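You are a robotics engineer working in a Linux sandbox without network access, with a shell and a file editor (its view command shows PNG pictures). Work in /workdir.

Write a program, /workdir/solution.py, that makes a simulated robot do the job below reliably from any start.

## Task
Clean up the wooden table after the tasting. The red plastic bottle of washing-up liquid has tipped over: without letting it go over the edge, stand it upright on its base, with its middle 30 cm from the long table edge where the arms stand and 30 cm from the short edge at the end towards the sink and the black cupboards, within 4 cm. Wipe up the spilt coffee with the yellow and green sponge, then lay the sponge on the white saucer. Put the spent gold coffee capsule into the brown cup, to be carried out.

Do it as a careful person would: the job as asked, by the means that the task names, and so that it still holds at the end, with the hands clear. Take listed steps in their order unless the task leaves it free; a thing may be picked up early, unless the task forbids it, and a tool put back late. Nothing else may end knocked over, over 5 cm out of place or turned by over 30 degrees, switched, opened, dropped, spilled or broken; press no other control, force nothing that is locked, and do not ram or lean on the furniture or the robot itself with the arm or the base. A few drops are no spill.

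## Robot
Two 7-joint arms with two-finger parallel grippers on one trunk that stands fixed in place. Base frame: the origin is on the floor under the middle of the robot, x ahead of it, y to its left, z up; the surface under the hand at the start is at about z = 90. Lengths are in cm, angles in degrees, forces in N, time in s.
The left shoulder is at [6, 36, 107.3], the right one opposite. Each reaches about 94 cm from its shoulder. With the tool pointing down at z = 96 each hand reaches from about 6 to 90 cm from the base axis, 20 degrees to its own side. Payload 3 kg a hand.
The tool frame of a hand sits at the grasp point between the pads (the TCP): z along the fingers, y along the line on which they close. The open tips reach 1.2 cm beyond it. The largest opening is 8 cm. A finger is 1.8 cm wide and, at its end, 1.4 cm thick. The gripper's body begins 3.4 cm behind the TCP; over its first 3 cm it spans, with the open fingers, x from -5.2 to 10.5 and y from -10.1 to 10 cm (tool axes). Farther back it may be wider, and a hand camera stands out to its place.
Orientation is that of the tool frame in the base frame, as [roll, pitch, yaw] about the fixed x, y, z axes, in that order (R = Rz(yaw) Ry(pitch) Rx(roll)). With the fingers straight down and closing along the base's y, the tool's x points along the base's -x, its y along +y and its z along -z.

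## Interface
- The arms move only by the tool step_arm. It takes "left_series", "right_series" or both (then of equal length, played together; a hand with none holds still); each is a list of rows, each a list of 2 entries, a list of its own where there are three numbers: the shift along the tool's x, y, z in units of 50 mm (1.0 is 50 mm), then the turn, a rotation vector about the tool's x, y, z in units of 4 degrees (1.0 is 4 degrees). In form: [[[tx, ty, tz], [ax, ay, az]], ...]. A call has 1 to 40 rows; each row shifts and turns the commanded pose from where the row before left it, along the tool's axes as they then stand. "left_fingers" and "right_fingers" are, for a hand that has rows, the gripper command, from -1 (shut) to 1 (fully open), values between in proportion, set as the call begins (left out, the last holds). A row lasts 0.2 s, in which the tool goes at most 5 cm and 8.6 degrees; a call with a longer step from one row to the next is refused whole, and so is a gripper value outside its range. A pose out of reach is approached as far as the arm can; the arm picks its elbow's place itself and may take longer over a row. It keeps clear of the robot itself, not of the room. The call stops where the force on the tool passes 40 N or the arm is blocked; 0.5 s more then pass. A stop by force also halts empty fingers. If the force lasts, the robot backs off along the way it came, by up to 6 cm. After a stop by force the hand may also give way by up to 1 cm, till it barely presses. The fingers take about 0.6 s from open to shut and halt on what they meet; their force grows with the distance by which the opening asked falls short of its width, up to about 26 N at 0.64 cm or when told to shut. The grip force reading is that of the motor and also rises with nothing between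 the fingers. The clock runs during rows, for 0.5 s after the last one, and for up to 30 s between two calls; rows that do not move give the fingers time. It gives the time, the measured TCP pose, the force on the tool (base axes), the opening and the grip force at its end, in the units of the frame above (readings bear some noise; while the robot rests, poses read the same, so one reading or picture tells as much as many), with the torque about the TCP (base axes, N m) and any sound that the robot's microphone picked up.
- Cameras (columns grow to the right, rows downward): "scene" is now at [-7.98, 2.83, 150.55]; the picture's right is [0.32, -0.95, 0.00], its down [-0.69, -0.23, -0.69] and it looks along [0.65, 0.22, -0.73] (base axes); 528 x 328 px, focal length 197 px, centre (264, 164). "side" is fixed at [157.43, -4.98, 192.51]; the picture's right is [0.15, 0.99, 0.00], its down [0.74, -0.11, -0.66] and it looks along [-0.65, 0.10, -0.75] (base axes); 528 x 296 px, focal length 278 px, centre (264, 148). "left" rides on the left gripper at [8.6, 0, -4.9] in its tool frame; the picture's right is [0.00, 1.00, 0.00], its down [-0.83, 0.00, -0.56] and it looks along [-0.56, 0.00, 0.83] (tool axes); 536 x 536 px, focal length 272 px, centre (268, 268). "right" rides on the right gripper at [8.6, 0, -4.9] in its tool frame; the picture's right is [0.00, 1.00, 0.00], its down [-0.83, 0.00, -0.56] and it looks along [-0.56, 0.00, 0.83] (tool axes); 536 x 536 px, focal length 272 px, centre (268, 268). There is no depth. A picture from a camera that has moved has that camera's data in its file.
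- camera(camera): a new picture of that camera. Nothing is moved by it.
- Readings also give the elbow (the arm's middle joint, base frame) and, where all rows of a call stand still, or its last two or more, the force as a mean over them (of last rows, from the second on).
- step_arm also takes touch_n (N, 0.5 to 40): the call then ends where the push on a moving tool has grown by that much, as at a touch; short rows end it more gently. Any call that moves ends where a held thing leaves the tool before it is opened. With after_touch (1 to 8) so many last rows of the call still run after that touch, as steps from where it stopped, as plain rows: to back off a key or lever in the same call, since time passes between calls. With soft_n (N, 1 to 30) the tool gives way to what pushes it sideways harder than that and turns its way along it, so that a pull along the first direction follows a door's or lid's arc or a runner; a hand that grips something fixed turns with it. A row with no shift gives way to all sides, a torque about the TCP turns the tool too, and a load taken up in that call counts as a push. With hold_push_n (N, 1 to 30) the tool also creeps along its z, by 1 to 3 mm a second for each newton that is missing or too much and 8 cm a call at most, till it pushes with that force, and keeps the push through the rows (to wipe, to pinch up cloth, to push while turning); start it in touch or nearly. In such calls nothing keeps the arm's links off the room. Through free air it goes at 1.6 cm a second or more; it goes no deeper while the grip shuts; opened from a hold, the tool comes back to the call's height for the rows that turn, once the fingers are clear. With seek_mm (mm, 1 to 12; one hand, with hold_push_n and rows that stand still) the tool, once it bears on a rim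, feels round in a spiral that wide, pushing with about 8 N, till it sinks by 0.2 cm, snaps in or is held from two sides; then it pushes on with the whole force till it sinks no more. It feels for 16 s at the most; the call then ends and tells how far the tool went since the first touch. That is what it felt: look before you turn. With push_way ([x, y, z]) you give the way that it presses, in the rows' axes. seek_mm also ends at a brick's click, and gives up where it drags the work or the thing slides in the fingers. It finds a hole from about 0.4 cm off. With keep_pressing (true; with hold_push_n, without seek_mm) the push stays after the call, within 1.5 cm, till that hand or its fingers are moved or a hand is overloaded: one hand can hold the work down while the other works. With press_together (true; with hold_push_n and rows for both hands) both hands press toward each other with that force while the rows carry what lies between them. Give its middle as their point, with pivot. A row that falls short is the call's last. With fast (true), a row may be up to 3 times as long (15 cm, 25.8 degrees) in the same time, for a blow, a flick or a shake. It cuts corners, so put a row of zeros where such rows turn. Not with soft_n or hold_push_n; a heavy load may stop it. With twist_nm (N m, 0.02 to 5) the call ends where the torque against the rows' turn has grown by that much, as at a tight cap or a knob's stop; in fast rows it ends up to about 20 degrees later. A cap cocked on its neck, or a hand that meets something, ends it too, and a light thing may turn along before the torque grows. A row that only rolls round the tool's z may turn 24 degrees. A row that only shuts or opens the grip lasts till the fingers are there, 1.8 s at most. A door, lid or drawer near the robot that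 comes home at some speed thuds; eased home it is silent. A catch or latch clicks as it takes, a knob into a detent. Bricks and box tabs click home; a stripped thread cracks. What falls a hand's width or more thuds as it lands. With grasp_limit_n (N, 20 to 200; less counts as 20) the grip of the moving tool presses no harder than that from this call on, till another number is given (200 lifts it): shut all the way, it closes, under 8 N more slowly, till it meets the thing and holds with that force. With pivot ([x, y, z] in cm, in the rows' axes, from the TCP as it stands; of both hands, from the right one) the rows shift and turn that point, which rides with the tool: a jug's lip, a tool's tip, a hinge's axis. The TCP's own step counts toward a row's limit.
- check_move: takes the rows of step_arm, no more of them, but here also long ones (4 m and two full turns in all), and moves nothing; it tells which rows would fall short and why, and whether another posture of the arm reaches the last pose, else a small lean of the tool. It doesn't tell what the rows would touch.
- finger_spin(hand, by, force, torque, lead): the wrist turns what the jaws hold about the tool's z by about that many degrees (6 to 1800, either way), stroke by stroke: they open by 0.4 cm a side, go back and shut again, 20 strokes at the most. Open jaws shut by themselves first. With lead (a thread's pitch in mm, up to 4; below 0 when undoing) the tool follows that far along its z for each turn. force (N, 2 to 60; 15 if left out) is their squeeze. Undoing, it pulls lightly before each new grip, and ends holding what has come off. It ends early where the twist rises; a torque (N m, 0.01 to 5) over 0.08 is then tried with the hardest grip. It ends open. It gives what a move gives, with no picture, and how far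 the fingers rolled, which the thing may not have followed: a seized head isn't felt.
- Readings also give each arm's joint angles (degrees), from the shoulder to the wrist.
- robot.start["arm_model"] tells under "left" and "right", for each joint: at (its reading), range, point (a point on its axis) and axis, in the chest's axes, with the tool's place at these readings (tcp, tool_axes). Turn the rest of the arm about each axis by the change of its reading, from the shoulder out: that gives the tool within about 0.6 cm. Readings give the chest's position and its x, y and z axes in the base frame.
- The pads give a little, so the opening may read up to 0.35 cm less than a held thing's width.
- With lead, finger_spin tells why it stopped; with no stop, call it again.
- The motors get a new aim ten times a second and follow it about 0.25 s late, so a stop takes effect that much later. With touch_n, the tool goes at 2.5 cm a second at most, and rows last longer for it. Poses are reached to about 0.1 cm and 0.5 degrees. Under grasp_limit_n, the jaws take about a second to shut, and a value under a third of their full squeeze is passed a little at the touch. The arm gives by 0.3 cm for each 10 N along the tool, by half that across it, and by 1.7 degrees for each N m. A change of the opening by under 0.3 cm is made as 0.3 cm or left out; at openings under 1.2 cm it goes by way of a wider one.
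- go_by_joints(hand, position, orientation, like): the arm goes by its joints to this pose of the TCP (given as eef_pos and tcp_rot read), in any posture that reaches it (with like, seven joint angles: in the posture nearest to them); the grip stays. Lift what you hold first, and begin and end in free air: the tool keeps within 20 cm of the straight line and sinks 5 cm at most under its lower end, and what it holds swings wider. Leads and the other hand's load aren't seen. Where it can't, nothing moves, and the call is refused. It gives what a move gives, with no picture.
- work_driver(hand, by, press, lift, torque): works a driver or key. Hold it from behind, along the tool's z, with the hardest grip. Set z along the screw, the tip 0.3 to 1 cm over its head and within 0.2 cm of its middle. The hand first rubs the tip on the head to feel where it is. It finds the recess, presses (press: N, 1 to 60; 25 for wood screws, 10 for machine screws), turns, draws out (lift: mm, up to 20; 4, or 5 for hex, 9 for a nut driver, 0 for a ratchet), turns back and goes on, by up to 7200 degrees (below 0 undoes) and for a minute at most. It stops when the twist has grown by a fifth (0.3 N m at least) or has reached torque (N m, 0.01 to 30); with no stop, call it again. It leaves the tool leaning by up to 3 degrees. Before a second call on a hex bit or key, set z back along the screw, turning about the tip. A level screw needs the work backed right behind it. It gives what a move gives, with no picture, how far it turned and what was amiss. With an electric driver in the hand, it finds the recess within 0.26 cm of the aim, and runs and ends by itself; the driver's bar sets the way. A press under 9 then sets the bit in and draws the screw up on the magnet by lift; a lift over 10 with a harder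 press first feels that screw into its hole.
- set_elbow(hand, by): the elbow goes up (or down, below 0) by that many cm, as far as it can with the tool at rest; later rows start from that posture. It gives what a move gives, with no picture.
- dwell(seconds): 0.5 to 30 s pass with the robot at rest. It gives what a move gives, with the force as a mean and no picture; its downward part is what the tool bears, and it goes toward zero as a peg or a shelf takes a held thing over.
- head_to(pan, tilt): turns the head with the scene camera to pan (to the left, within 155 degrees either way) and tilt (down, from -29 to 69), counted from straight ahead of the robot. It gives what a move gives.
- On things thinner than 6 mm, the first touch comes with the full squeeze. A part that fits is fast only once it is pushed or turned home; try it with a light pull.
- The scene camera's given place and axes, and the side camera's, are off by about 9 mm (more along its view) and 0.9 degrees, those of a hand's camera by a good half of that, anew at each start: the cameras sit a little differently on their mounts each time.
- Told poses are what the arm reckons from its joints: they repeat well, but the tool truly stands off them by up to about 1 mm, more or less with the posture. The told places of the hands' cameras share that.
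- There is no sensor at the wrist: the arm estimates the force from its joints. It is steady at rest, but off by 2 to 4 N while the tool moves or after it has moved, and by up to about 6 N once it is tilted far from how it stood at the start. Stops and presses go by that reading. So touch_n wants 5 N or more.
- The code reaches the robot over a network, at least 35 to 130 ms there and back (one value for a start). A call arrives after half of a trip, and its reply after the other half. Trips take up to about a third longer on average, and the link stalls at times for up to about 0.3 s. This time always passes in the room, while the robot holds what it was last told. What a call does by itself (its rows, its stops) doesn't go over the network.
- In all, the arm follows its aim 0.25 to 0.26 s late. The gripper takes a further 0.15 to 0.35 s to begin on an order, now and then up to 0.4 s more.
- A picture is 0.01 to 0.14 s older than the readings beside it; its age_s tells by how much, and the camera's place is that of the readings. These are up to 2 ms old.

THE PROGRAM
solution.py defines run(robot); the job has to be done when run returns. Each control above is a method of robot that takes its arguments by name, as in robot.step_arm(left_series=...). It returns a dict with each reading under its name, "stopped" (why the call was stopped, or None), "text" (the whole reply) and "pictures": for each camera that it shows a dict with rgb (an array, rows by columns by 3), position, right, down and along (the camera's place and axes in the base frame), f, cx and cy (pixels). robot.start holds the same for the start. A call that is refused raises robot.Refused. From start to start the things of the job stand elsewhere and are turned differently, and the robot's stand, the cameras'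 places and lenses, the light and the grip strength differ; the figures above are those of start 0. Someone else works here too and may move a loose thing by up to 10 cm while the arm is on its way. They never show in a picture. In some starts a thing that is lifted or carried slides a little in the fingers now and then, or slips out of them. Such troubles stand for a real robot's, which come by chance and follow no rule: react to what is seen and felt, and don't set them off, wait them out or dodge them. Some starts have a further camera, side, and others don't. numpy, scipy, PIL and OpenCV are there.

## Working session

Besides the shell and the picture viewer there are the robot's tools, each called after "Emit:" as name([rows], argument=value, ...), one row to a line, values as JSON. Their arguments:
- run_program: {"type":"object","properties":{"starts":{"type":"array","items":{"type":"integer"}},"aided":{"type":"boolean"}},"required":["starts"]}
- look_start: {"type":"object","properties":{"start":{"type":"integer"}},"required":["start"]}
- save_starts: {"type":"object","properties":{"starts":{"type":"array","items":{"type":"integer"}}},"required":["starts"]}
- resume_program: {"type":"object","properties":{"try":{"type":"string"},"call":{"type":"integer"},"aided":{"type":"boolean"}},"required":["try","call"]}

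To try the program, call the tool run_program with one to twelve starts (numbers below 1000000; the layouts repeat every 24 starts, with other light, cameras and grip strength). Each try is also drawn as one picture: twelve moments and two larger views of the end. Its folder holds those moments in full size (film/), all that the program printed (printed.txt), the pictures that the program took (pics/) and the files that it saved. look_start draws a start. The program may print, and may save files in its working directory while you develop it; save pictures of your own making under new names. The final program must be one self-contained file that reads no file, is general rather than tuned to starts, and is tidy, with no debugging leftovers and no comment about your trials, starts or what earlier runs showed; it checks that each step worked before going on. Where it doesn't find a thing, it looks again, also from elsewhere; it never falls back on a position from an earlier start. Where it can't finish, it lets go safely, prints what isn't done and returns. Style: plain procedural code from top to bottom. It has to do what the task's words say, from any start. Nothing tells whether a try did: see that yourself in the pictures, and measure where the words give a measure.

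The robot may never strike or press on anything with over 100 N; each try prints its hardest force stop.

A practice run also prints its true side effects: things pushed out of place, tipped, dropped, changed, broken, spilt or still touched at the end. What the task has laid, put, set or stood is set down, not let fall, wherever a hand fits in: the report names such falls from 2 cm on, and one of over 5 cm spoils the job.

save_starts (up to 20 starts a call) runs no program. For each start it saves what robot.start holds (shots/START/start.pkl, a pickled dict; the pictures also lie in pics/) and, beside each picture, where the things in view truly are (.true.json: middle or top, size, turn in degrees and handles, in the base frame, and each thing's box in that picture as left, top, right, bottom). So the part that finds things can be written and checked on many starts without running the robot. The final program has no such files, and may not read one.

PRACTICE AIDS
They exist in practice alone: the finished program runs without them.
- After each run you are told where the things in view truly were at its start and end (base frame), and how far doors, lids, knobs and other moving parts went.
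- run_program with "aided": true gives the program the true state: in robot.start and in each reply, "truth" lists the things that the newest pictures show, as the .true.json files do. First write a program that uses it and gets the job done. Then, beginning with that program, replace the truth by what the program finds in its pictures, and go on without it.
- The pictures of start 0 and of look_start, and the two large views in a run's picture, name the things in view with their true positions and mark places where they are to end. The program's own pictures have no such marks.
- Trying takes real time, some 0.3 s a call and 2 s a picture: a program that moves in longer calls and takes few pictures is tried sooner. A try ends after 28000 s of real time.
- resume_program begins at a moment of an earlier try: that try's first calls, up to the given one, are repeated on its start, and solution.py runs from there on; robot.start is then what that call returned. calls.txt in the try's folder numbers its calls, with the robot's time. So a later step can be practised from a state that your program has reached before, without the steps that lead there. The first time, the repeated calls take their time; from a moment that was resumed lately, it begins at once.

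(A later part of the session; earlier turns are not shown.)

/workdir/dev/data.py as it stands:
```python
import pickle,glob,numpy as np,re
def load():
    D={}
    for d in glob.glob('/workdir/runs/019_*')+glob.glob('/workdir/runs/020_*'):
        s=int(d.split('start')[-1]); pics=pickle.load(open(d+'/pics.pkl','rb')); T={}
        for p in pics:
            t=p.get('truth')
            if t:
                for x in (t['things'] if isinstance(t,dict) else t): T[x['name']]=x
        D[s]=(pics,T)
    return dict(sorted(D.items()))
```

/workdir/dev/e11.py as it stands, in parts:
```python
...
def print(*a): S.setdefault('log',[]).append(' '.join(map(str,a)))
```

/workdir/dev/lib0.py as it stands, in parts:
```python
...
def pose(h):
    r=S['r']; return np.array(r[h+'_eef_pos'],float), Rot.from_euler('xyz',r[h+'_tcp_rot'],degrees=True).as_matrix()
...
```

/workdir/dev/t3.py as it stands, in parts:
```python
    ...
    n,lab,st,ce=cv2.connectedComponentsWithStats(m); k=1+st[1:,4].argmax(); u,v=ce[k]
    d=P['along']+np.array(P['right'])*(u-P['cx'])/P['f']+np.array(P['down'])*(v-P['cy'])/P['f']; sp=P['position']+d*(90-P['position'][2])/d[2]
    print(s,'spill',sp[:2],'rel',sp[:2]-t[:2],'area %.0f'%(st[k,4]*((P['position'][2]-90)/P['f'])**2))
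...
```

```bash
mkdir -p /workdir/src && cd /workdir && cat > src/a_head.py <<'EOF'
"""Clean up the tasting table: stand the bottle up, wipe the coffee, lay the sponge on
the saucer and put the capsule into the cup.

Lengths are in cm, angles in degrees, forces in N. A pose is (position, rotation matrix).
"""
import itertools

import cv2
import numpy as np
from scipy import ndimage
from scipy.spatial.transform import Rotation

HANDS = ("left", "right")
UP = np.array([0.0, 0.0, 1.0])

TABLE_Z = 90.0
TABLE_SIZE = np.array([100.0, 120.0])
BOTTLE_GOAL = np.array([30.0, 30.0])  # from the table's near right corner

# The bottle in its own axes: x from the base to the cap, y across its wide side.
# Columns: x, half width, half thickness.
BOTTLE = np.array([[0.0, 3.3, 2.1], [0.6, 3.8, 2.45], [3.7, 3.8, 2.45], [7.0, 3.4, 2.3], [9.5, 3.8, 2.45],
                   [13.0, 3.8, 2.45], [16.0, 2.6, 1.9], [19.0, 1.2, 1.2], [19.4, 1.5, 1.5], [21.1, 1.5, 1.5],
                   [21.2, 0.9, 0.9], [22.5, 0.9, 0.9]])
BOTTLE_WAIST, BOTTLE_BALANCE, BOTTLE_TIP = 7.0, 9.9, 21.9
SPONGE_SIZE = np.array([9.0, 6.0, 3.2])
SAUCER_RADIUS, SAUCER_HEIGHT = 7.45, 2.0
CUP_RADIUS, CUP_HEIGHT = 4.9, 5.9
CAPSULE_RADIUS, CAPSULE_HEIGHT = 1.85, 2.6

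# The table top is mapped on this grid.
CELL = 0.5
GRID = np.stack(np.meshgrid(np.arange(5, 140, CELL), np.arange(-105, 110, CELL), indexing="ij"), -1)

state = {}


# ---------------------------------------------------------------- geometry

def turn(vector):
    """Rotation matrix of a rotation vector in degrees."""
    return cv2.Rodrigues(np.radians(np.asarray(vector, float)))[0]


def turn_between(first, second):
    """Rotation vector, in the first frame's axes, that takes it to the second."""
    return Rotation.from_matrix(first.T @ second).as_rotvec(degrees=True)


def level(heading):
    return np.array([np.cos(np.radians(heading)), np.sin(np.radians(heading)), 0.0])


def heading_of(vector):
    return np.degrees(np.arctan2(vector[1], vector[0]))


def at_height(points, z):
    """The points' x and y, with the given z."""
    points = np.asarray(points, float)
    return np.concatenate([points[..., :2], np.full(points.shape[:-1] + (1,), float(z))], -1)


def apart(first, second):
    """Horizontal distance."""
    return np.linalg.norm(np.asarray(first)[..., :2] - np.asarray(second)[..., :2], axis=-1)


def lattice(*ranges):
    return np.array(list(itertools.product(*ranges)), float)


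def disc(radius):
    """A round kernel for the grid."""
    steps = np.arange(-int(radius / CELL), int(radius / CELL) + 1) * CELL
    return (np.hypot(*np.meshgrid(steps, steps)) <= radius + 1e-6).astype(np.uint8)


EOF
cat > src/b_views.py <<'EOF'
# ---------------------------------------------------------------- pictures

def colour_masks(rgb):
    """Sorts the pixels by their colour relative to the wood, which cancels light and colour cast."""
    smooth = cv2.GaussianBlur(rgb.astype(np.float32), (0, 0), 0.7) + 4
    r, g, b = smooth.transpose(2, 0, 1)
    warm = (g > 0.6 * r) & (g < 0.95 * r) & (b < 0.6 * r) & (r > 60)
    wood = np.median(smooth[warm], 0) if warm.mean() > 0.03 else np.array([185.0, 140.0, 65.0])
    light = r / wood[0]
    green, blue = g / wood[1] / light, b / wood[2] / light
    return {
        "wood": (green > 0.9) & (green < np.where(r > 250, 1.3, 1.13)) & (blue > 0.68) & (blue < 1.6) & (light > 0.42),
        "red": green < 0.55,
        "green": (green > 1.6) & (blue > 1.8) & (blue < 1.7 * green),
        "white": (green > 1.1) & (green < 1.42) & (blue > 1.85) & (light > 0.55),
        "coffee": (green > 0.55) & (green < 0.82) & (blue < 0.58),
        "gold": (green > 0.68) & (blue < 0.62) & (light > 0.25),
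    }


def make_view(camera, picture):
    """A picture with its colour masks and its camera's pose."""
    rgb = np.asarray(picture["rgb"])
    rows, columns = np.indices(rgb.shape[:2])
    usable = np.ones(rgb.shape[:2], bool)
    if camera in HANDS:  # leave out the hand's own open fingers and body
        usable = (rows < 325) | ((rows < 475) & (abs(columns - picture["cx"]) < 65))
    axes = np.array([picture["right"], picture["down"], picture["along"]], float).T
    view = dict(colour_masks(rgb), camera=camera, rgb=rgb, usable=usable, focal=picture["f"],
                centre=np.array([picture["cx"], picture["cy"]]) - 0.5,
                told=(np.array(picture["position"], float), axes))
    apply_mount(view)
    return view


def apply_mount(view):
    """Corrects the told camera pose by how the camera was found to sit on its mount."""
    position, axes = view["told"]
    mount = state["mounts"].get(view["camera"], np.zeros(6))
    view["position"], view["axes"] = position + axes @ mount[:3], axes @ turn(mount[3:])


def project(view, points):
    local = (points - view["position"]) @ view["axes"]
    return view["centre"] + view["focal"] * local[..., :2] / np.maximum(local[..., 2:], 1e-3)


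def rays_of(view, pixels):
    rays = np.c_[(np.atleast_2d(pixels) - view["centre"]) / view["focal"], np.ones(len(np.atleast_2d(pixels)))]
    rays = rays @ view["axes"].T
    return rays / np.linalg.norm(rays, axis=1, keepdims=True)


def on_plane(view, pixels, z):
    """Where the rays through these pixels meet the level plane at z."""
    rays = rays_of(view, pixels)
    return view["position"] + rays * (z - view["position"][2]) / np.minimum(rays[:, 2:], -1e-3)


def sample(view, mask, points):
    """For each point: whether it shows in the mask, and whether the view sees it at all."""
    height, width = mask.shape
    pixels = np.rint(np.clip(project(view, points), -1, 5000)).astype(int)
    columns, rows = np.clip(pixels[..., 0], 0, width - 1), np.clip(pixels[..., 1], 0, height - 1)
    seen = (columns == pixels[..., 0]) & (rows == pixels[..., 1]) & view["usable"][rows, columns]
    return seen & mask[rows, columns], seen


def share(views, colour, points):
    """For each point: in what share of the views that see it it has this colour, and how many see it."""
    shown, seen = np.sum([sample(view, view[colour], points) for view in views], 0)
    return (shown / np.maximum(seen, 1)).astype(np.float32), seen


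def wood_grain(view, plane, blur):
    """The wood's pattern as the view shows it on the plane's points, and where it can be trusted."""
    pixels = np.clip(project(view, plane), -9, 5000).astype(np.float32)
    grey = cv2.GaussianBlur(np.log(view["rgb"][..., 1].astype(np.float32) + 4), (0, 0), 0.8)
    grey = cv2.remap(grey, pixels, None, cv2.INTER_LINEAR)
    wood = (sample(view, view["wood"], plane)[0] & on_table(plane, 1.5)).astype(np.float32)
    wood = cv2.erode(wood, np.ones((5, 5), np.uint8))
    fine, coarse = [cv2.GaussianBlur(grey * wood, (0, 0), size) / (cv2.GaussianBlur(wood, (0, 0), size) + 1e-4)
                    for size in (blur, 3 * blur)]
    steep = view["position"][2] - TABLE_Z > 0.7 * apart(plane, view["position"])
    return fine - coarse, steep & (cv2.GaussianBlur(wood, (0, 0), 2 * blur) > 0.97)


def calibrate_mounts(views):
    """Finds the hand cameras' mounts that make the wood's pattern agree between all views."""
    plane = at_height(GRID, TABLE_Z)
    prior = np.tile([0.4, 0.4, 0.4, 0.4, 0.4, 0.4], 2) ** -2.0
    for blur in (2.5, 2.5, 2.5, 1.5, 1.5, 1.5, 0.8, 0.8, 0.8):
        grains, valid = map(np.array, zip(*[wood_grain(view, plane, blur) for view in views]))
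        shared = valid.sum(0) >= 2
        slopes = np.stack(np.gradient(grains, CELL, axis=(1, 2)), -1)[:, shared]
        grains, valid = grains[:, shared], valid[:, shared]
        weights = valid / valid.sum(0)
        slope = np.einsum("vn,vnk->nk", weights, slopes)
        effects = np.zeros(grains.shape + (12,))
        for view, effect in zip(views, effects):
            sight = plane[shared] - view["position"]
            push = np.c_[slope, -np.sum(slope * sight[:, :2], 1) / sight[:, 2]]
            first = 6 * HANDS.index(view["camera"])
            effect[:, first:first + 6] = np.c_[push @ view["axes"], np.radians(np.cross(sight, push)) @ view["axes"]]
        errors = (grains - np.sum(weights * grains, 0))[valid]
        effects = (effects - np.einsum("vn,vnk->nk", weights, effects))[valid]
        spread = 1.5 * np.median(abs(errors)) + 1e-6
        weighted = effects.T / (1 + (errors / spread) ** 2) / (10 * spread) ** 2
        mounts = np.concatenate([state["mounts"][hand] for hand in HANDS])
        mounts += np.linalg.solve(weighted @ effects + np.diag(prior), weighted @ errors - prior * mounts)
        state["mounts"] = dict(zip(HANDS, mounts.reshape(2, 6)))
        for view in views:
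            apply_mount(view)


# ---------------------------------------------------------------- the table

def find_table(views):
    """The table's near right corner and its axes, from its two straight edges there; or None."""
    wood, seen = share(views, "wood", at_height(GRID, TABLE_Z))
    top = ndimage.binary_opening(wood > 0.3, disc(2))
    labels, count = ndimage.label(top)
    if not count:
        return None
    top = ndimage.binary_fill_holes(labels == 1 + np.bincount(labels[top])[1:].argmax())
    edges = [GRID[top & np.roll((seen > 0) & ~top, 1, axis)] - CELL / 2 for axis in (0, 1)]
    best = (0, None)
    for yaw in np.arange(-25, 25, 0.25):
        axes = turn(yaw * UP)[:2, :2]
        lines = []
        for edge, normal in zip(edges, axes.T):
            offsets = np.sort(edge @ normal)
            ends = np.searchsorted(offsets, offsets + 1.2)
            start = np.argmax(ends - np.arange(len(offsets))) if len(offsets) else 0
            lines.append(offsets[start:ends[start]] if len(offsets) else offsets)
        if min(map(len, lines)) * CELL > 15 and sum(map(len, lines)) > best[0]:
            best = (sum(map(len, lines)), (axes @ [line.mean() for line in lines], axes))
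    return best[1]


def table_point(along, across):
    """The point so far from the table's near edge and from its right edge."""
    corner, axes = state["table"]
    return at_height(corner + axes @ [along, across], TABLE_Z)


def on_table(points, margin=0.0):
    corner, axes = state["table"]
    local = (points[..., :2] - corner) @ axes
    return np.all((local > margin) & (local < TABLE_SIZE - margin), -1)


EOF
cat > dev/t4.py <<'EOF'
import sys,time; sys.path.insert(0,'dev')
from data import *
for f in ('a_head','b_views'): exec(open(f'src/{f}.py').read())
np.set_printoptions(precision=2,suppress=True,linewidth=200)
D=load(); M={}
print(D[16][0][3]['position'],D[16][0][3]['right'])
for s,(pics,T) in D.items():
    state['mounts']={h:np.zeros(6) for h in HANDS}
    V=[make_view(p['cam'],p) for p in pics]; tc=np.array(T['tasting table']['top'][:2])-[50,60]
    t0=time.time(); r=find_table(V[:3]); state['table']=r; t1=time.time()
    H=[v for v in V[:7] if v['camera'] in HANDS]
    calibrate_mounts(H); t2=time.time(); m1=state['mounts']
    r2=find_table(V[3:7]); state['table']=r2
    H=[v for v in V if v['camera'] in HANDS]
    for v in H: apply_mount(v)
    calibrate_mounts(H); m2=state['mounts']; M[s]=m1
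    print(s,'rough',r[0]-tc,'%.1f'%heading_of(r[1][:,0]),'fine',r2[0]-tc,'%.1f'%heading_of(r2[1][:,0]),'L',m1['left'],'R',m1['right'],'dR',m2['right']-m1['right'],'%.1f %.1f'%(t1-t0,t2-t1))
pickle.dump(M,open('dev/mounts.pkl','wb'))
EOF
python3 dev/t4.py
```

```text
[ 83.46  23.73 142.89] [-0.16 -0.99 -0.  ]
16 rough [-3.78  0.29] 0.0 fine [-0.16 -0.13] 0.0 L [ 0.1  -0.33  0.04  0.58  0.04  0.05] R [-0.24 -0.07  0.11 -0.26 -0.28 -0.3 ] dR [ 0. -0.  0. -0.  0.  0.] 0.0 1.0
17 rough [-2.56  0.75] -0.8 fine [-0.15  0.01] 0.0 L [ 0.1  -0.33  0.37  0.41  0.29  0.28] R [-0.15  0.49  0.44  0.14  0.57  0.09] dR [-0.01 -0.01  0.   -0.01  0.    0.  ] 0.0 0.9
18 rough [-2.5  -2.91] 0.0 fine [-0.08 -0.23] 0.0 L [-0.11 -0.27 -0.1  -0.11  0.03 -0.34] R [ 0.08  0.44 -0.6  -0.03  0.16 -0.19] dR [-0.    0.02  0.01  0.02 -0.01  0.01] 0.0 0.9
19 rough [ 0.69 -0.84] 0.0 fine [-0.18 -0.21] 0.0 L [ 0.25  0.08  0.36 -0.16  0.35  0.87] R [-0.04  0.65 -0.28 -0.46 -0.35  1.09] dR [-0.01 -0.01 -0.   -0.01  0.    0.  ] 0.0 0.9
20 rough [-2.27 -3.34] 0.0 fine [ 0.1  -0.21] 0.0 L [-0.31  0.3   0.91  0.14 -0.85  0.38] R [-0.16 -0.07  0.11  0.52 -0.14 -0.27] dR [-0.01  0.03  0.    0.02  0.01  0.  ] 0.0 0.9
21 rough [-0.16 -1.68] 0.0 fine [-0.65  0.31] -0.5 L [ 0.05 -0.25 -0.08  0.13 -0.3   0.97] R [ 0.46  0.08 -0.07 -0.36  0.17  0.49] dR [-0.03 -0.04 -0.01 -0.04  0.02  0.03] 0.0 1.0
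22 rough [-1.86  1.32] 0.0 fine [-0.18 -0.45] 0.0 L [-0.15 -0.07 -0.29  0.12 -0.09 -0.69] R [ 0.31  0.21  0.24 -0.33  0.19 -0.04] dR [-0.    0.01  0.01  0.01  0.    0.  ] 0.0 1.0
23 rough [-2.12 -2.4 ] 0.0 fine [-0.01 -0.07] 0.0 L [-0.56 -0.04 -0.48 -0.02 -0.75  0.07] R [ 0.69  0.13  0.77 -0.23 -0.17  0.29] dR [ 0.01 -0.   -0.   -0.   -0.   -0.  ] 0.0 1.0
24 rough [-2.29 -0.71] 0.0 fine [-0.22 -0.19] 0.0 L [ 0.07  0.08  0.41 -0.24  0.22  0.31] R [-0.07  0.06 -0.2   0.89  0.12  0.05] dR [-0.    0.    0.    0.    0.01  0.  ] 0.0 1.0
25 rough [-1.23  0.57] 0.0 fine [-0.21 -0.27] 0.0 L [-0.15 -0.05 -0.67 -0.24 -0.32 -0.11] R [-0.71  0.54  0.02 -0.27  0.07  0.53] dR [-0.   -0.   -0.   -0.01  0.    0.  ] 0.0 1.0
26 rough [-2.41  0.38] 0.0 fine [-0.2  -0.38] 0.0 L [-0.32 -0.08  0.32  0.05 -0.11  0.11] R [-0.28 -0.51 -0.36 -0.35 -0.14 -0.35] dR [ 0.01  0.03  0.01  0.03 -0.01 -0.  ] 0.0 1.1
27 rough [-2.45 -1.57] -0.5 fine [-0.18 -0.16] 0.0 L [ 0.85 -0.2   0.1   0.27 -0.31 -0.32] R [ 0.21 -0.04  0.39  0.2  -0.34  0.79] dR [-0.    0.01 -0.    0.01  0.   -0.  ] 0.0 1.1
28 rough [-0.52  2.15] 0.0 fine [ 0.01 -0.64] 0.2 L [-0.03 -0.1   0.59 -0.1   0.11 -0.01] R [-0.24  0.08 -0.22 -0.16  0.03 -0.61] dR [ 0.02  0.04  0.01  0.04 -0.01  0.01] 0.0 1.1
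29 rough [-0.18  1.84] 1.0 fine [-0.17 -0.17] 0.0 L [ 0.25 -0.16  1.06  0.25  0.44  0.3 ] R [ 0.13 -0.11  0.33  0.21 -0.01 -0.12] dR [ 0.04 -0.08 -0.02 -0.07 -0.01 -0.04] 0.0 1.1
30 rough [-0.62 -0.8 ] 0.0 fine [-0.06 -0.23] 0.0 L [ 0.07 -0.03 -0.57  0.39 -0.59  0.2 ] R [-0.13  0.18 -0.56 -0.47 -0.27  0.1 ] dR [ 0.02  0.03  0.    0.02 -0.01 -0.  ] 0.0 1.1
31 rough [-1.53  0.88] -0.8 fine [-0.12 -0.15] 0.0 L [-0.09  0.12 -0.05  0.1  -0.28  0.25] R [ 0.06 -0.12  0.35  0.31  0.32  0.42] dR [ 0.   -0.01 -0.   -0.01  0.   -0.01] 0.0 1.1
32 rough [-2.23  2.51] 0.8 fine [-0.19 -0.14] 0.0 L [-0.02  0.74 -0.9  -0.14 -0.59  0.19] R [-0.06 -0.4   0.    0.06 -0.36  0.65] dR [ 0.   -0.    0.   -0.   -0.    0.01] 0.0 1.0
33 rough [-0.69 -1.6 ] 0.0 fine [-0.22 -0.41] 0.0 L [-0.11 -0.3   0.74  0.2  -0.44  0.52] R [ 0.1   0.32 -0.5   0.37  0.37  0.41] dR [ 0. -0. -0. -0. -0. -0.] 0.0 1.0
34 rough [-0.54 -2.41] 0.0 fine [ 0.03 -0.39] 0.0 L [ 0.41 -0.07  0.05 -0.37 -0.04  0.15] R [-0.14 -0.32 -0.01  0.57  0.33 -0.24] dR [ 0.    0.01 -0.    0.01 -0.01 -0.01] 0.0 1.0
35 rough [-2.13 -0.95] 0.0 fine [-0.12 -0.27] 0.0 L [ 0.67 -0.3  -0.51 -0.28 -0.33 -0.33] R [ 0.22 -0.34 -0.49 -0.21 -0.17 -0.14] dR [-0.01  0.01  0.    0.01  0.01  0.  ] 0.0 1.0
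36 rough [-1.91  0.75] -0.5 fine [-0.12 -0.11] 0.0 L [-0.15 -0.37  0.29  0.09 -0.16 -0.18] R [-0.01 -0.32  0.36  0.37  0.12 -0.12] dR [ 0.   -0.01 -0.   -0.01 -0.   -0.  ] 0.0 1.0
37 rough [-2.01  0.15] 0.0 fine [-0.23 -0.53] 0.0 L [-0.3  -0.16 -0.48  0.09 -0.45 -0.09] R [-0.32  0.67 -1.02 -0.03 -0.05 -0.11] dR [ 0.03 -0.08 -0.   -0.08 -0.02  0.  ] 0.0 1.0
38 rough [-1.99 -4.37] -0.8 fine [-0.01 -0.38] 0.0 L [-0.14  0.07 -0.54  0.02  0.1  -0.25] R [ 0.04 -0.08 -1.    0.18 -0.19  0.27] dR [ 0.07 -0.11 -0.03 -0.12 -0.04 -0.01] 0.0 1.0
39 rough [-1.69 -3.13] -0.8 fine [-0.1 -0.2] 0.0 L [ 0.03 -0.52 -0.29 -0.06 -1.01 -0.17] R [ 0.14  0.02  0.43 -0.39  0.44 -0.02] dR [-0.01  0.02  0.01  0.02  0.01  0.01] 0.0 1.0
```

```bash
cd /workdir && cat > src/c_things.py <<'EOF'
# ---------------------------------------------------------------- finding things
#
# A "miss" function takes rays in a thing's own axes and tells by how much each passes
# outside (or, below zero, inside) the thing's outline.

def flat_hits(origins, rays):
    return origins[:, :2] - rays[:, :2] * origins[:, 2:] / np.where(abs(rays[:, 2:]) < 1e-3, 1e-3, rays[:, 2:])


def saucer_miss(origins, rays):
    return np.linalg.norm(flat_hits(origins, rays), axis=1) - SAUCER_RADIUS


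def cup_miss(origins, rays):
    return np.linalg.norm(flat_hits(origins, rays), axis=1) - CUP_RADIUS


def sponge_miss(origins, rays):
    beyond = abs(flat_hits(origins, rays)) - SPONGE_SIZE[:2] / 2 + 0.5
    return np.linalg.norm(np.maximum(beyond, 0), axis=1) + np.minimum(beyond.max(1), 0) - 0.5


def bottle_miss(origins, rays):
    nearest = np.sum(([10.0, 0, 0] - origins) * rays, 1)
    for span in (12.0, 3.0, 0.75, 0.19):
        depths = nearest[:, None] + np.linspace(-span, span, 9)
        x, y, z = (origins[:, None] + depths[..., None] * rays[:, None]).transpose(2, 0, 1)
        wide, thick = np.interp(x, BOTTLE[:, 0], BOTTLE[:, 1]), np.interp(x, BOTTLE[:, 0], BOTTLE[:, 2])
        oval = np.hypot(y / wide, z / thick)
        outside = (oval - 1) * oval / (np.hypot(y / wide ** 2, z / thick ** 2) + 1e-9)
        outside = np.maximum(outside, np.maximum(-x, x - BOTTLE[-1, 0]))
        nearest = depths[np.arange(len(rays)), outside.argmin(1)]
    return outside.min(1)


def outline_rays(view, colour, middle, reach):
    """Origins and directions of the rays through a colour's outline near a point, and the length each stands for."""
    mask, usable = view[colour], view["usable"]
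    if colour == "red":  # red ends at the label and the cap too, not only at the bottle's outline
        usable = usable & ~ndimage.binary_dilation(view["white"], iterations=3)
    down = np.argwhere((mask[1:] != mask[:-1]) & usable[1:] & usable[:-1]) + [0.5, 0]
    across = np.argwhere((mask[:, 1:] != mask[:, :-1]) & usable[:, 1:] & usable[:, :-1]) + [0, 0.5]
    rays = rays_of(view, np.r_[down, across][:, ::-1])
    sight = middle - view["position"]
    rays = rays[(np.linalg.norm(np.cross(rays, sight), axis=1) < reach) & (rays @ sight > 0)]
    stride = 1 + len(rays) // 300
    length = 0.8 * stride * abs(sight @ view["axes"][:, 2]) / view["focal"]
    return np.c_[np.tile(view["position"], (len(rays), 1)), rays, np.full(len(rays), length)][::stride]


def fit_outline(views, colour, miss, pose, slack, reach, middle=(0, 0, 0)):
    """Fits a thing's pose to the outlines in the views.

    slack tells how far the pose may plausibly be off: in the base's x, y, z and about the
    thing's own axes. Returns the pose and the length of outline that agrees with it.
    """
    position, axes = pose
    outline = np.concatenate([outline_rays(view, colour, position + axes @ middle, reach) for view in views])
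    if len(outline) < 10:
        return pose, 0.0

    def misses(change):
        turned = axes @ turn(change[3:])
        return miss((outline[:, :3] - position - change[:3]) @ turned, outline[:, 3:6] @ turned)

    free = np.flatnonzero(slack)
    prior = np.array(slack, float)[free] ** -2
    change = np.zeros(6)
    for scale in (1.5, 1.2, 1.0, 0.7, 0.5, 0.4, 0.3, 0.25, 0.25):
        errors = misses(change)
        slopes = np.array([misses(change + step) - errors for step in 0.05 * np.eye(6)[free]]) / 0.05
        weighted = slopes * outline[:, 6] / (1 + (errors / scale) ** 2) ** 2 / 0.2 ** 2
        change[free] -= np.linalg.solve(weighted @ slopes.T + np.diag(prior), weighted @ errors + prior * change[free])
    agreed = outline[abs(misses(change)) < 0.35, 6].sum()
    return (position + change[:3], axes @ turn(change[3:])), agreed


def best_pose(views, colour, positions, rotations, inside, outside):
    """Of these poses, the one whose inside points show the colour and whose outside points don't."""
    points = np.r_[inside, outside]
    signs = np.r_[np.full(len(inside), 1 / len(inside)), np.full(len(outside), -0.5 / len(outside))]
    scores = np.array([share(views, colour, positions[:, None] + points @ axes.T)[0] @ signs for axes in rotations])
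    rotation, position = np.unravel_index(scores.argmax(), scores.shape)
    return scores.max(), (positions[position], rotations[rotation])


def colour_map(views, colour, z):
    """The share of a colour over the table, as if everything lay at height z."""
    return share(views, colour, at_height(GRID, z))[0] * on_table(GRID, -3)


def mean_within(values, radius, hole=0.0):
    """For each cell, the mean of a map over a disc or a ring around it."""
    kernel = disc(radius).astype(np.float32)
    if hole:
        kernel -= np.pad(disc(hole), (len(kernel) - len(disc(hole))) // 2)
    return cv2.filter2D(values, -1, kernel / kernel.sum())


def peak(values, z):
    return values.max(), at_height(GRID[np.unravel_index(values.argmax(), values.shape)], z)


def fit_cup(views, pose):
    pose, agreed = fit_outline(views, "white", cup_miss, pose, [2, 2, 0, 0, 0, 0], 7.5)
    return pose if agreed > 12 else None


def find_cup(views):
    """The middle of the cup's rim, from its white inside."""
    white = colour_map(views, "white", TABLE_Z + CUP_HEIGHT)
    score, middle = peak(mean_within(white, 4.5) - mean_within(white, 7, 5.5), TABLE_Z + CUP_HEIGHT)
    return fit_cup(views, (middle, np.eye(3))) if score > 0.6 else None


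def fit_saucer(views, pose):
    pose, agreed = fit_outline(views, "white", saucer_miss, pose, [2, 2, 1.5, 12, 12, 0], 11)
    return pose if agreed > 15 else None


def find_saucer(views, cup):
    """The middle and the plane of the saucer's rim."""
    white = colour_map(views, "white", TABLE_Z + SAUCER_HEIGHT)
    if cup is not None:
        white[apart(GRID, cup[0]) < CUP_RADIUS + 2] = 0
    score, middle = peak(mean_within(white, 7.5) + mean_within(white, 7, 5) - mean_within(white, 9.5, 8),
                         TABLE_Z + SAUCER_HEIGHT)
    return fit_saucer(views, (middle, np.eye(3))) if score > 0.6 else None


def fit_sponge(views, pose):
    pose, agreed = fit_outline(views, "green", sponge_miss, pose, [2, 2, 1, 4, 4, 20], 8)
    return pose if agreed > 12 else None


def find_sponge(views):
    """The middle of the sponge's green top, with x along its length."""
    score, middle = peak(mean_within(colour_map(views, "green", TABLE_Z + 3.5), 4), TABLE_Z + SPONGE_SIZE[2])
    if score < 0.4:
        return None
    _, pose = best_pose(views, "green", middle + lattice(range(-2, 3), range(-2, 3), [0]),
                        [turn(heading * UP) for heading in range(0, 180, 15)],
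                        lattice([-3.8, 0, 3.8], [-2.3, 0, 2.3], [0]), lattice([-3, 0, 3], [-4, 4], [0]))
    return fit_sponge(views, pose)


def is_upright(bottle):
    return bottle[1][2, 0] > 0.9


def fit_bottle(views, pose):
    slack = [2, 2, 0, 30, 0, 0] if is_upright(pose) else [2, 2, 0.2, 0, 3, 15]
    pose, agreed = fit_outline(views, "red", bottle_miss, pose, slack, 13, (10, 0, 0))
    return pose if agreed > 10 else None


def find_bottle(views):
    """The middle of the bottle's base, with x towards the cap, whether it lies or stands."""
    score, patch = peak(mean_within(colour_map(views, "red", TABLE_Z + 2.5), 2.5), TABLE_Z)
    if score < 0.3:
        return None
    middle = np.array([10.0, 0, 0])
    inside = np.r_[lattice([1, 2.5, 11.5, 13], [-3, 0, 3], [0]), lattice([15.5], [-1.8, 1.8], [0]), [[18, 0, 0]]]
    outside = np.r_[lattice([17], [-3.5, 3.5], [0]), lattice([2, 12], [-5, 5], [0]), [[-2, 0, 0], [21, 0, 0]]]
    around = patch + lattice(range(-10, 11), range(-10, 11), [0])
    lying = [turn(heading * UP) for heading in range(0, 360, 10)]
    standing = [turn(heading * UP) @ turn([0, -90, 0]) for heading in range(0, 180, 30)]
    score, (position, axes) = max(
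        (best_pose(views, "red", around + height * UP, rotations, inside - middle, outside - middle)
         for height, rotations in ((2.5, lying), (middle[0], standing))), key=lambda found: found[0])
    return fit_bottle(views, (position - axes @ middle, axes)) if score > 0.3 else None


def find_spill(views):
    """The cells under the largest puddle of coffee."""
    labels, count = ndimage.label(ndimage.binary_closing(colour_map(views, "coffee", TABLE_Z) > 0.55, disc(1)))
    if not count:
        return None
    puddle = ndimage.binary_fill_holes(labels == 1 + np.bincount(labels.ravel())[1:].argmax())
    return puddle if puddle.sum() * CELL ** 2 > 10 else None


def find_capsule(views, where):
    """The middle of the capsule's foot: a small golden brown patch with wood around it, in the given cells."""
    gold, wood = colour_map(views, "gold", TABLE_Z + 1), colour_map(views, "wood", TABLE_Z + 1)
    likeness = (mean_within(gold, 1.5) - 2 * mean_within(gold, 3.5, 2.2)) * mean_within(wood, 3.5, 2.2) * where
    score, middle = peak(likeness, TABLE_Z)
    if score < 0.12:
        return None
    patch = gold * (apart(GRID, middle) < 2.5)
    return at_height(np.tensordot(patch, GRID, 2) / patch.sum(), TABLE_Z), np.eye(3)


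EOF
cat > dev/t5.py <<'EOF'
import sys,time; sys.path.insert(0,'dev')
from data import *
for f in ('a_head','b_views','c_things'): exec(open(f'src/{f}.py').read())
np.set_printoptions(precision=2,suppress=True,linewidth=250)
D=load(); M=pickle.load(open('dev/mounts.pkl','rb'))
_peak=peak; PK=[]
def peak(v,z):
    s,m=_peak(v,z); PK.append((s,(v*(apart(GRID,m)>12)).max())); return s,m
def f(x): return 'None' if x is None else ' '.join('%5.2f'%v for v in np.atleast_1d(x))
for s,(pics,T) in D.items():
    state['mounts']=M[s]; V=[make_view(p['cam'],p) for p in pics]; S=V[3:7]; state['table']=find_table(S); PK.clear()
    t0=time.time(); cup=find_cup(S); sa=find_saucer(S,cup); sp=find_sponge(S); b=find_bottle(S); spill=find_spill(S)
    where=~ndimage.binary_dilation(spill,disc(1))&(apart(GRID,cup[0])>7)
    ca=find_capsule(S,where); t1=time.time()
    c=lambda n: np.array(T[n]['centre'])
    h=np.array(T['coffee cup']['handles'][0])-c('coffee cup'); h[2]=0; cc=c('coffee cup')-1.3*h/np.linalg.norm(h)
    def berr(b):
        if b is None: return None
        e=(b[0]+b[1][:,0]*11.25-c('washing-up liquid'))@b[1]; return np.r_[e,heading_of(b[1][:,0])-T['washing-up liquid']['yaw']-90,np.degrees(b[1][2,0])]
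    b2=fit_bottle([V[8]],b); sp2=fit_sponge([V[9]],sp); ca2=find_capsule([V[10]],apart(GRID,ca[0])<5) if len(V)>10 else None
    print(s,'cup',f((cup[0]-cc)[:2]),'| sa',f(sa and np.r_[sa[0]-c('saucer'),np.degrees(np.arccos(sa[1][2,2]))]),'| sp',f(sp and sp[0]-c('sponge')),f(sp2 and (sp2[0]-c('sponge'))),'| cap',f(ca and (ca[0]-c('coffee capsule'))[:2]),f(ca2 and (ca2[0]-c('coffee capsule'))[:2]),'%.1fs'%(t1-t0))
    print('      b',f(berr(b)),'|',f(berr(b2)),'spill %.0f'%(spill.sum()/4),'peaks',' '.join('%.2f/%.2f'%p for p in PK))
EOF
python3 dev/t5.py
```

```text
16 cup -0.13  0.07 | sa  0.01  0.13  0.97  2.13 | sp  0.01  0.12  1.34  0.52  0.20  2.08 | cap -0.18  0.20  0.43  0.15 0.4s
      b  0.16 -0.03  0.06 -0.93 -0.27 | -0.16  0.03  0.15  0.16  0.15 spill 49 peaks 1.00/0.45 1.98/0.44 0.87/0.17 0.98/0.79 0.47/0.17 0.59/0.00Traceback (most recent call last):
  File "/workdir/dev/t5.py", line 20, in <module>
    b2=fit_bottle([V[8]],b); sp2=fit_sponge([V[9]],sp); ca2=find_capsule([V[10]],apart(GRID,ca[0])<5) if len(V)>10 else None
                                 ~~~~~~~~~~^^^^^^^^^^^
  File "<string>", line 132, in fit_sponge
  File "<string>", line 57, in fit_outline
TypeError: cannot unpack non-iterable NoneType object
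```

```bash
cd /workdir && sed -i 's/b2=fit_bottle(\[V\[8\]\],b); sp2=fit_sponge(\[V\[9\]\],sp); ca2=find_capsule(\[V\[10\]\],apart(GRID,ca\[0\])<5) if len(V)>10 else None/b2=b and fit_bottle([V[8]],b); sp2=sp and fit_sponge([V[9]],sp); ca2=ca and find_capsule([V[10]],apart(GRID,ca[0])<5)/' dev/t5.py && python3 dev/t5.py
```

```text
16 cup -0.13  0.07 | sa  0.01  0.13  0.97  2.13 | sp  0.01  0.12  1.34  0.52  0.20  2.08 | cap -0.18  0.20  0.43  0.15 0.4s
      b  0.16 -0.03  0.06 -0.93 -0.27 | -0.16  0.03  0.15  0.16  0.15 spill 49 peaks 1.00/0.45 1.98/0.44 0.87/0.17 0.98/0.79 0.47/0.17 0.59/0.00
17 cup -0.03  0.30 | sa -0.14  0.27  1.11 13.16 | sp None None | cap  0.13  0.05  0.17  0.07 0.3s
      b  0.15 -0.11 -0.47 -2.54  2.08 | -0.11  0.18 -0.13  0.37  3.78 spill 52 peaks 1.00/0.57 1.18/0.41 0.11/0.03 0.85/0.80 0.55/0.12 0.59/0.00
18 cup -0.04  0.08 | sa -0.00  0.14  1.23  0.99 | sp  0.07 -0.07  1.53  0.34 -0.15  1.90 | cap -0.14 -0.20 -0.12 -0.06 0.4s
      b  0.11  0.03  0.30 -0.10 -0.30 | -0.07  0.13  0.17  0.26 -0.57 spill 51 peaks 1.00/0.56 2.00/0.38 0.86/0.27 0.87/0.66 0.56/0.16 0.59/0.00
19 cup -0.02  0.04 | sa -0.27 -0.19 -0.99 18.88 | sp  0.03  0.08  1.24  0.46  0.27  2.09 | cap  0.11 -0.06  0.22  0.10 0.3s
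      b  0.17  0.13  0.23  0.50  0.43 |  0.27  0.09  0.02  0.93 -0.32 spill 54 peaks 1.00/0.56 1.65/0.40 0.87/0.12 0.63/0.54 0.51/0.10 0.66/0.00
20 cup  0.07  0.04 | sa  0.11 -0.02  1.01  1.71 | sp  0.16 -0.28  1.88  0.21  0.17  1.91 | cap -0.01  0.31  0.30  0.30 0.3s
      b  0.16  0.13  0.37  0.24  1.37 | -0.13  0.08  0.21  0.31  0.81 spill 47 peaks 1.00/0.54 1.98/0.38 0.86/0.14 1.00/0.58 0.46/0.10 0.50/0.00
21 cup -0.00  0.03 | sa -0.12  0.16  1.01  1.97 | sp  0.09  0.20  1.31  0.40  0.39  2.03 | cap -0.26  0.23  0.38 -0.03 0.3s
      b -0.17 -0.08  0.03 -0.50  0.52 | -0.43 -0.21  0.39 -0.35  1.91 spill 52 peaks 1.00/0.40 1.98/0.36 0.87/0.19 0.97/0.58 0.55/0.18 0.55/0.00
22 cup -0.06 -0.13 | sa -0.14  0.14  1.23  2.17 | sp -0.01 -0.39  2.01  0.27  0.41  2.15 | cap -0.18  0.04  0.07 -0.13 0.3s
      b  0.02 -0.16  0.13 -0.42 -0.32 | -0.20 -0.09  0.25  0.21  0.27 spill 49 peaks 1.00/0.57 1.98/0.38 0.87/0.13 1.00/0.57 0.59/0.11 0.52/0.00
23 cup -0.06  0.02 | sa  0.04  0.06  0.98  2.01 | sp  0.24 -0.25  1.71  0.03  0.39  2.02 | cap -0.02  0.21  0.25 -0.05 0.3s
      b  0.37 -0.05  0.04 -0.15 -1.45 |  0.40  0.72 -1.95  0.90 -10.33 spill 48 peaks 1.00/0.60 1.99/0.43 0.88/0.23 0.99/0.64 0.62/0.13 0.62/0.00
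24 cup -0.09  0.17 | sa -0.23  0.20  1.08  2.50 | sp -0.00  0.06  1.41  0.02  0.39  2.01 | cap -0.26  0.24  0.12  0.20 0.3s
      b  0.15  0.03  0.07 -0.25 -1.38 | -0.05  0.09 -0.13  0.37 -1.95 spill 44 peaks 1.00/0.52 2.00/0.48 0.86/0.21 0.99/0.58 0.51/0.13 0.55/0.00
25 cup  0.09  0.07 | sa  0.07  0.20  0.80  1.99 | sp  0.20 -0.06  1.75  0.05  0.42  2.08 | cap  0.04 -0.16  0.40 -0.01 0.3s
      b  0.17 -0.06  0.11 -0.53 -0.56 | -0.11  0.02  0.09  0.31 -0.52 spill 48 peaks 1.00/0.57 1.98/0.42 0.84/0.16 0.97/0.74 0.61/0.17 0.55/0.00
26 cup -0.07  0.00 | sa  0.02  0.24  0.59  3.62 | sp  0.08  0.08  1.61  0.13  0.54  2.16 | cap  0.19 -0.10 -0.11  0.29 0.3s
      b  0.07 -0.01  0.09  0.34 -0.26 | -0.69  0.39 -1.42  2.77 -6.53 spill 51 peaks 1.00/0.46 1.99/0.45 0.40/0.16 0.98/0.77 0.55/0.12 0.51/0.00
27 cup -0.10 -0.22 | sa -0.34 -0.28 -0.89 19.68 | sp  0.05  0.03  1.21  0.08  0.56  2.06 | cap -0.48 -0.18  0.30 -0.20 0.3s
      b  8.75 -1.33  1.41 115.00 57.30 | None spill 62 peaks 1.00/0.48 1.68/0.27 0.88/0.22 0.42/0.40 0.69/0.12 0.48/0.00
28 cup -0.10 -0.07 | sa -0.06  0.18  0.65  3.17 | sp -0.20 -0.04  1.26  0.19  0.26  2.00 | cap  0.19 -0.08  0.10  0.19 0.3s
      b  0.04 -0.10  0.15 -0.34  0.15 | -0.04 -0.05  0.24  0.46  0.44 spill 45 peaks 1.00/0.54 1.99/0.42 0.86/0.17 1.00/0.57 0.42/0.16 0.48/0.00
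29 cup -0.07  0.04 | sa  0.20  0.09  0.68  3.31 | sp  0.14  0.04  1.57  0.38 -0.15  1.95 | cap -0.02 -0.32 -0.23 -0.26 0.4s
      b -0.09 -0.02  0.11 -0.11 -0.07 | -0.27 -0.04  0.25  0.00  0.38 spill 46 peaks 1.00/0.56 2.00/0.41 0.86/0.24 0.88/0.63 0.50/0.18 0.52/0.00
30 cup  0.03  0.15 | sa -0.01  0.17  1.05  2.02 | sp  0.11  0.05  1.33  0.30  0.24  2.00 | cap -0.40  0.39  0.30  0.15 0.3s
      b  0.37  0.00  0.03 -1.22 -0.14 | -0.03  0.15 -0.04 -0.02 -0.70 spill 49 peaks 1.00/0.58 1.99/0.40 0.88/0.12 1.00/0.59 0.79/0.11 0.48/0.00
31 cup  0.00  0.03 | sa  0.16  0.10  0.99  1.43 | sp  0.28  0.03  1.69  0.41  0.22  2.04 | cap -0.13 -0.26  0.47  0.06 0.3s
      b  0.12  0.09  0.18  0.45 -0.42 | -0.14 -0.07  0.16  0.16 -0.54 spill 46 peaks 1.00/0.60 1.99/0.41 0.88/0.20 0.99/0.64 0.51/0.13 0.45/0.00
32 cup -0.14 -0.06 | sa -0.13  0.12  0.95  1.64 | sp -0.07  0.09  1.24  0.38  0.26  2.16 | cap -0.33 -0.05  0.04 -0.09 0.3s
      b  0.02  0.07  0.11  0.54 -0.60 | -0.24  0.01  0.20  0.24  0.03 spill 50 peaks 1.00/0.45 1.99/0.42 0.81/0.19 0.99/0.77 0.66/0.12 0.55/0.00
33 cup -0.10 -0.04 | sa -0.24  0.15  1.17  3.26 | sp  0.06  0.06  1.47  0.15  0.47  1.96 | cap -0.02 -0.32  0.08  0.02 0.3s
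      b -0.04 -0.08  0.13 -0.38 -0.07 | -0.29 -0.13  0.20  0.00  0.22 spill 46 peaks 1.00/0.56 2.00/0.45 0.86/0.15 0.99/0.64 0.61/0.16 0.51/0.00
34 cup  0.10 -0.01 | sa  0.12  0.22  0.61  3.26 | sp  0.05  0.05  1.20  0.27  0.29  1.94 | cap -0.12  0.30  0.13  0.15 0.3s
      b  0.16 -0.02  0.08 -0.05  0.68 |  0.02 -0.14  0.07  0.36  0.72 spill 46 peaks 1.00/0.53 1.99/0.42 0.88/0.19 0.99/0.56 0.45/0.19 0.55/0.00
35 cup -0.09 -0.11 | sa -0.05 -0.01  1.08  0.65 | sp  0.36 -0.51  2.26  0.37  0.41  2.06 | cap -0.40  0.04 -0.45 -0.10 0.3s
      b  0.01 -0.05  0.03 -0.62 -0.70 | -0.22 -0.07  0.01 -0.39 -0.59 spill 54 peaks 1.00/0.46 1.98/0.37 0.87/0.20 0.98/0.67 0.66/0.13 0.62/0.00
36 cup  0.05  0.08 | sa -0.20  0.33  0.99 21.17 | sp  0.28  0.02  1.56  0.03  0.51  1.99 | cap  0.31 -0.50  0.52  0.10 0.3s
      b  0.32 -0.02  0.27 -0.59  0.33 | -0.20 -0.01  0.04  0.30 -0.36 spill 50 peaks 1.00/0.59 1.42/0.40 0.87/0.15 0.94/0.73 0.63/0.17 0.59/0.00
37 cup  0.03 -0.01 | sa  0.26  0.00  0.44  3.90 | sp -0.01 -0.08  1.04  0.58  0.18  1.79 | cap -0.16  0.12  0.03  0.32 0.3s
      b  0.27 -0.19 -0.14 -0.50 -0.87 | -0.19  0.07  0.13 -0.10  0.21 spill 48 peaks 1.00/0.54 1.94/0.44 0.86/0.16 0.99/0.64 0.54/0.17 0.52/0.00
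38 cup  0.09  0.06 | sa -0.19 -0.51 -1.21 20.17 | sp  0.15  0.05  1.01  0.51  0.18  1.91 | cap -0.21 -0.27 -0.39 -0.06 0.3s
      b  0.55  0.24  0.15  1.86  0.72 |  1.41  0.50 -0.02  2.82 -0.13 spill 46 peaks 1.00/0.59 1.70/0.40 0.87/0.16 0.51/0.33 0.48/0.11 0.66/0.00
39 cup -0.01  0.13 | sa -0.05  0.14  1.06  2.16 | sp  0.14 -0.07  2.06  0.41  0.06  2.05 | cap -0.20 -0.15  0.37  0.10 0.4s
      b  0.13  0.09  0.16  0.58 -0.30 | -0.16  0.08  0.20  0.04 -0.02 spill 48 peaks 1.00/0.60 1.99/0.41 0.86/0.25 0.98/0.82 0.54/0.12 0.55/0.00
```

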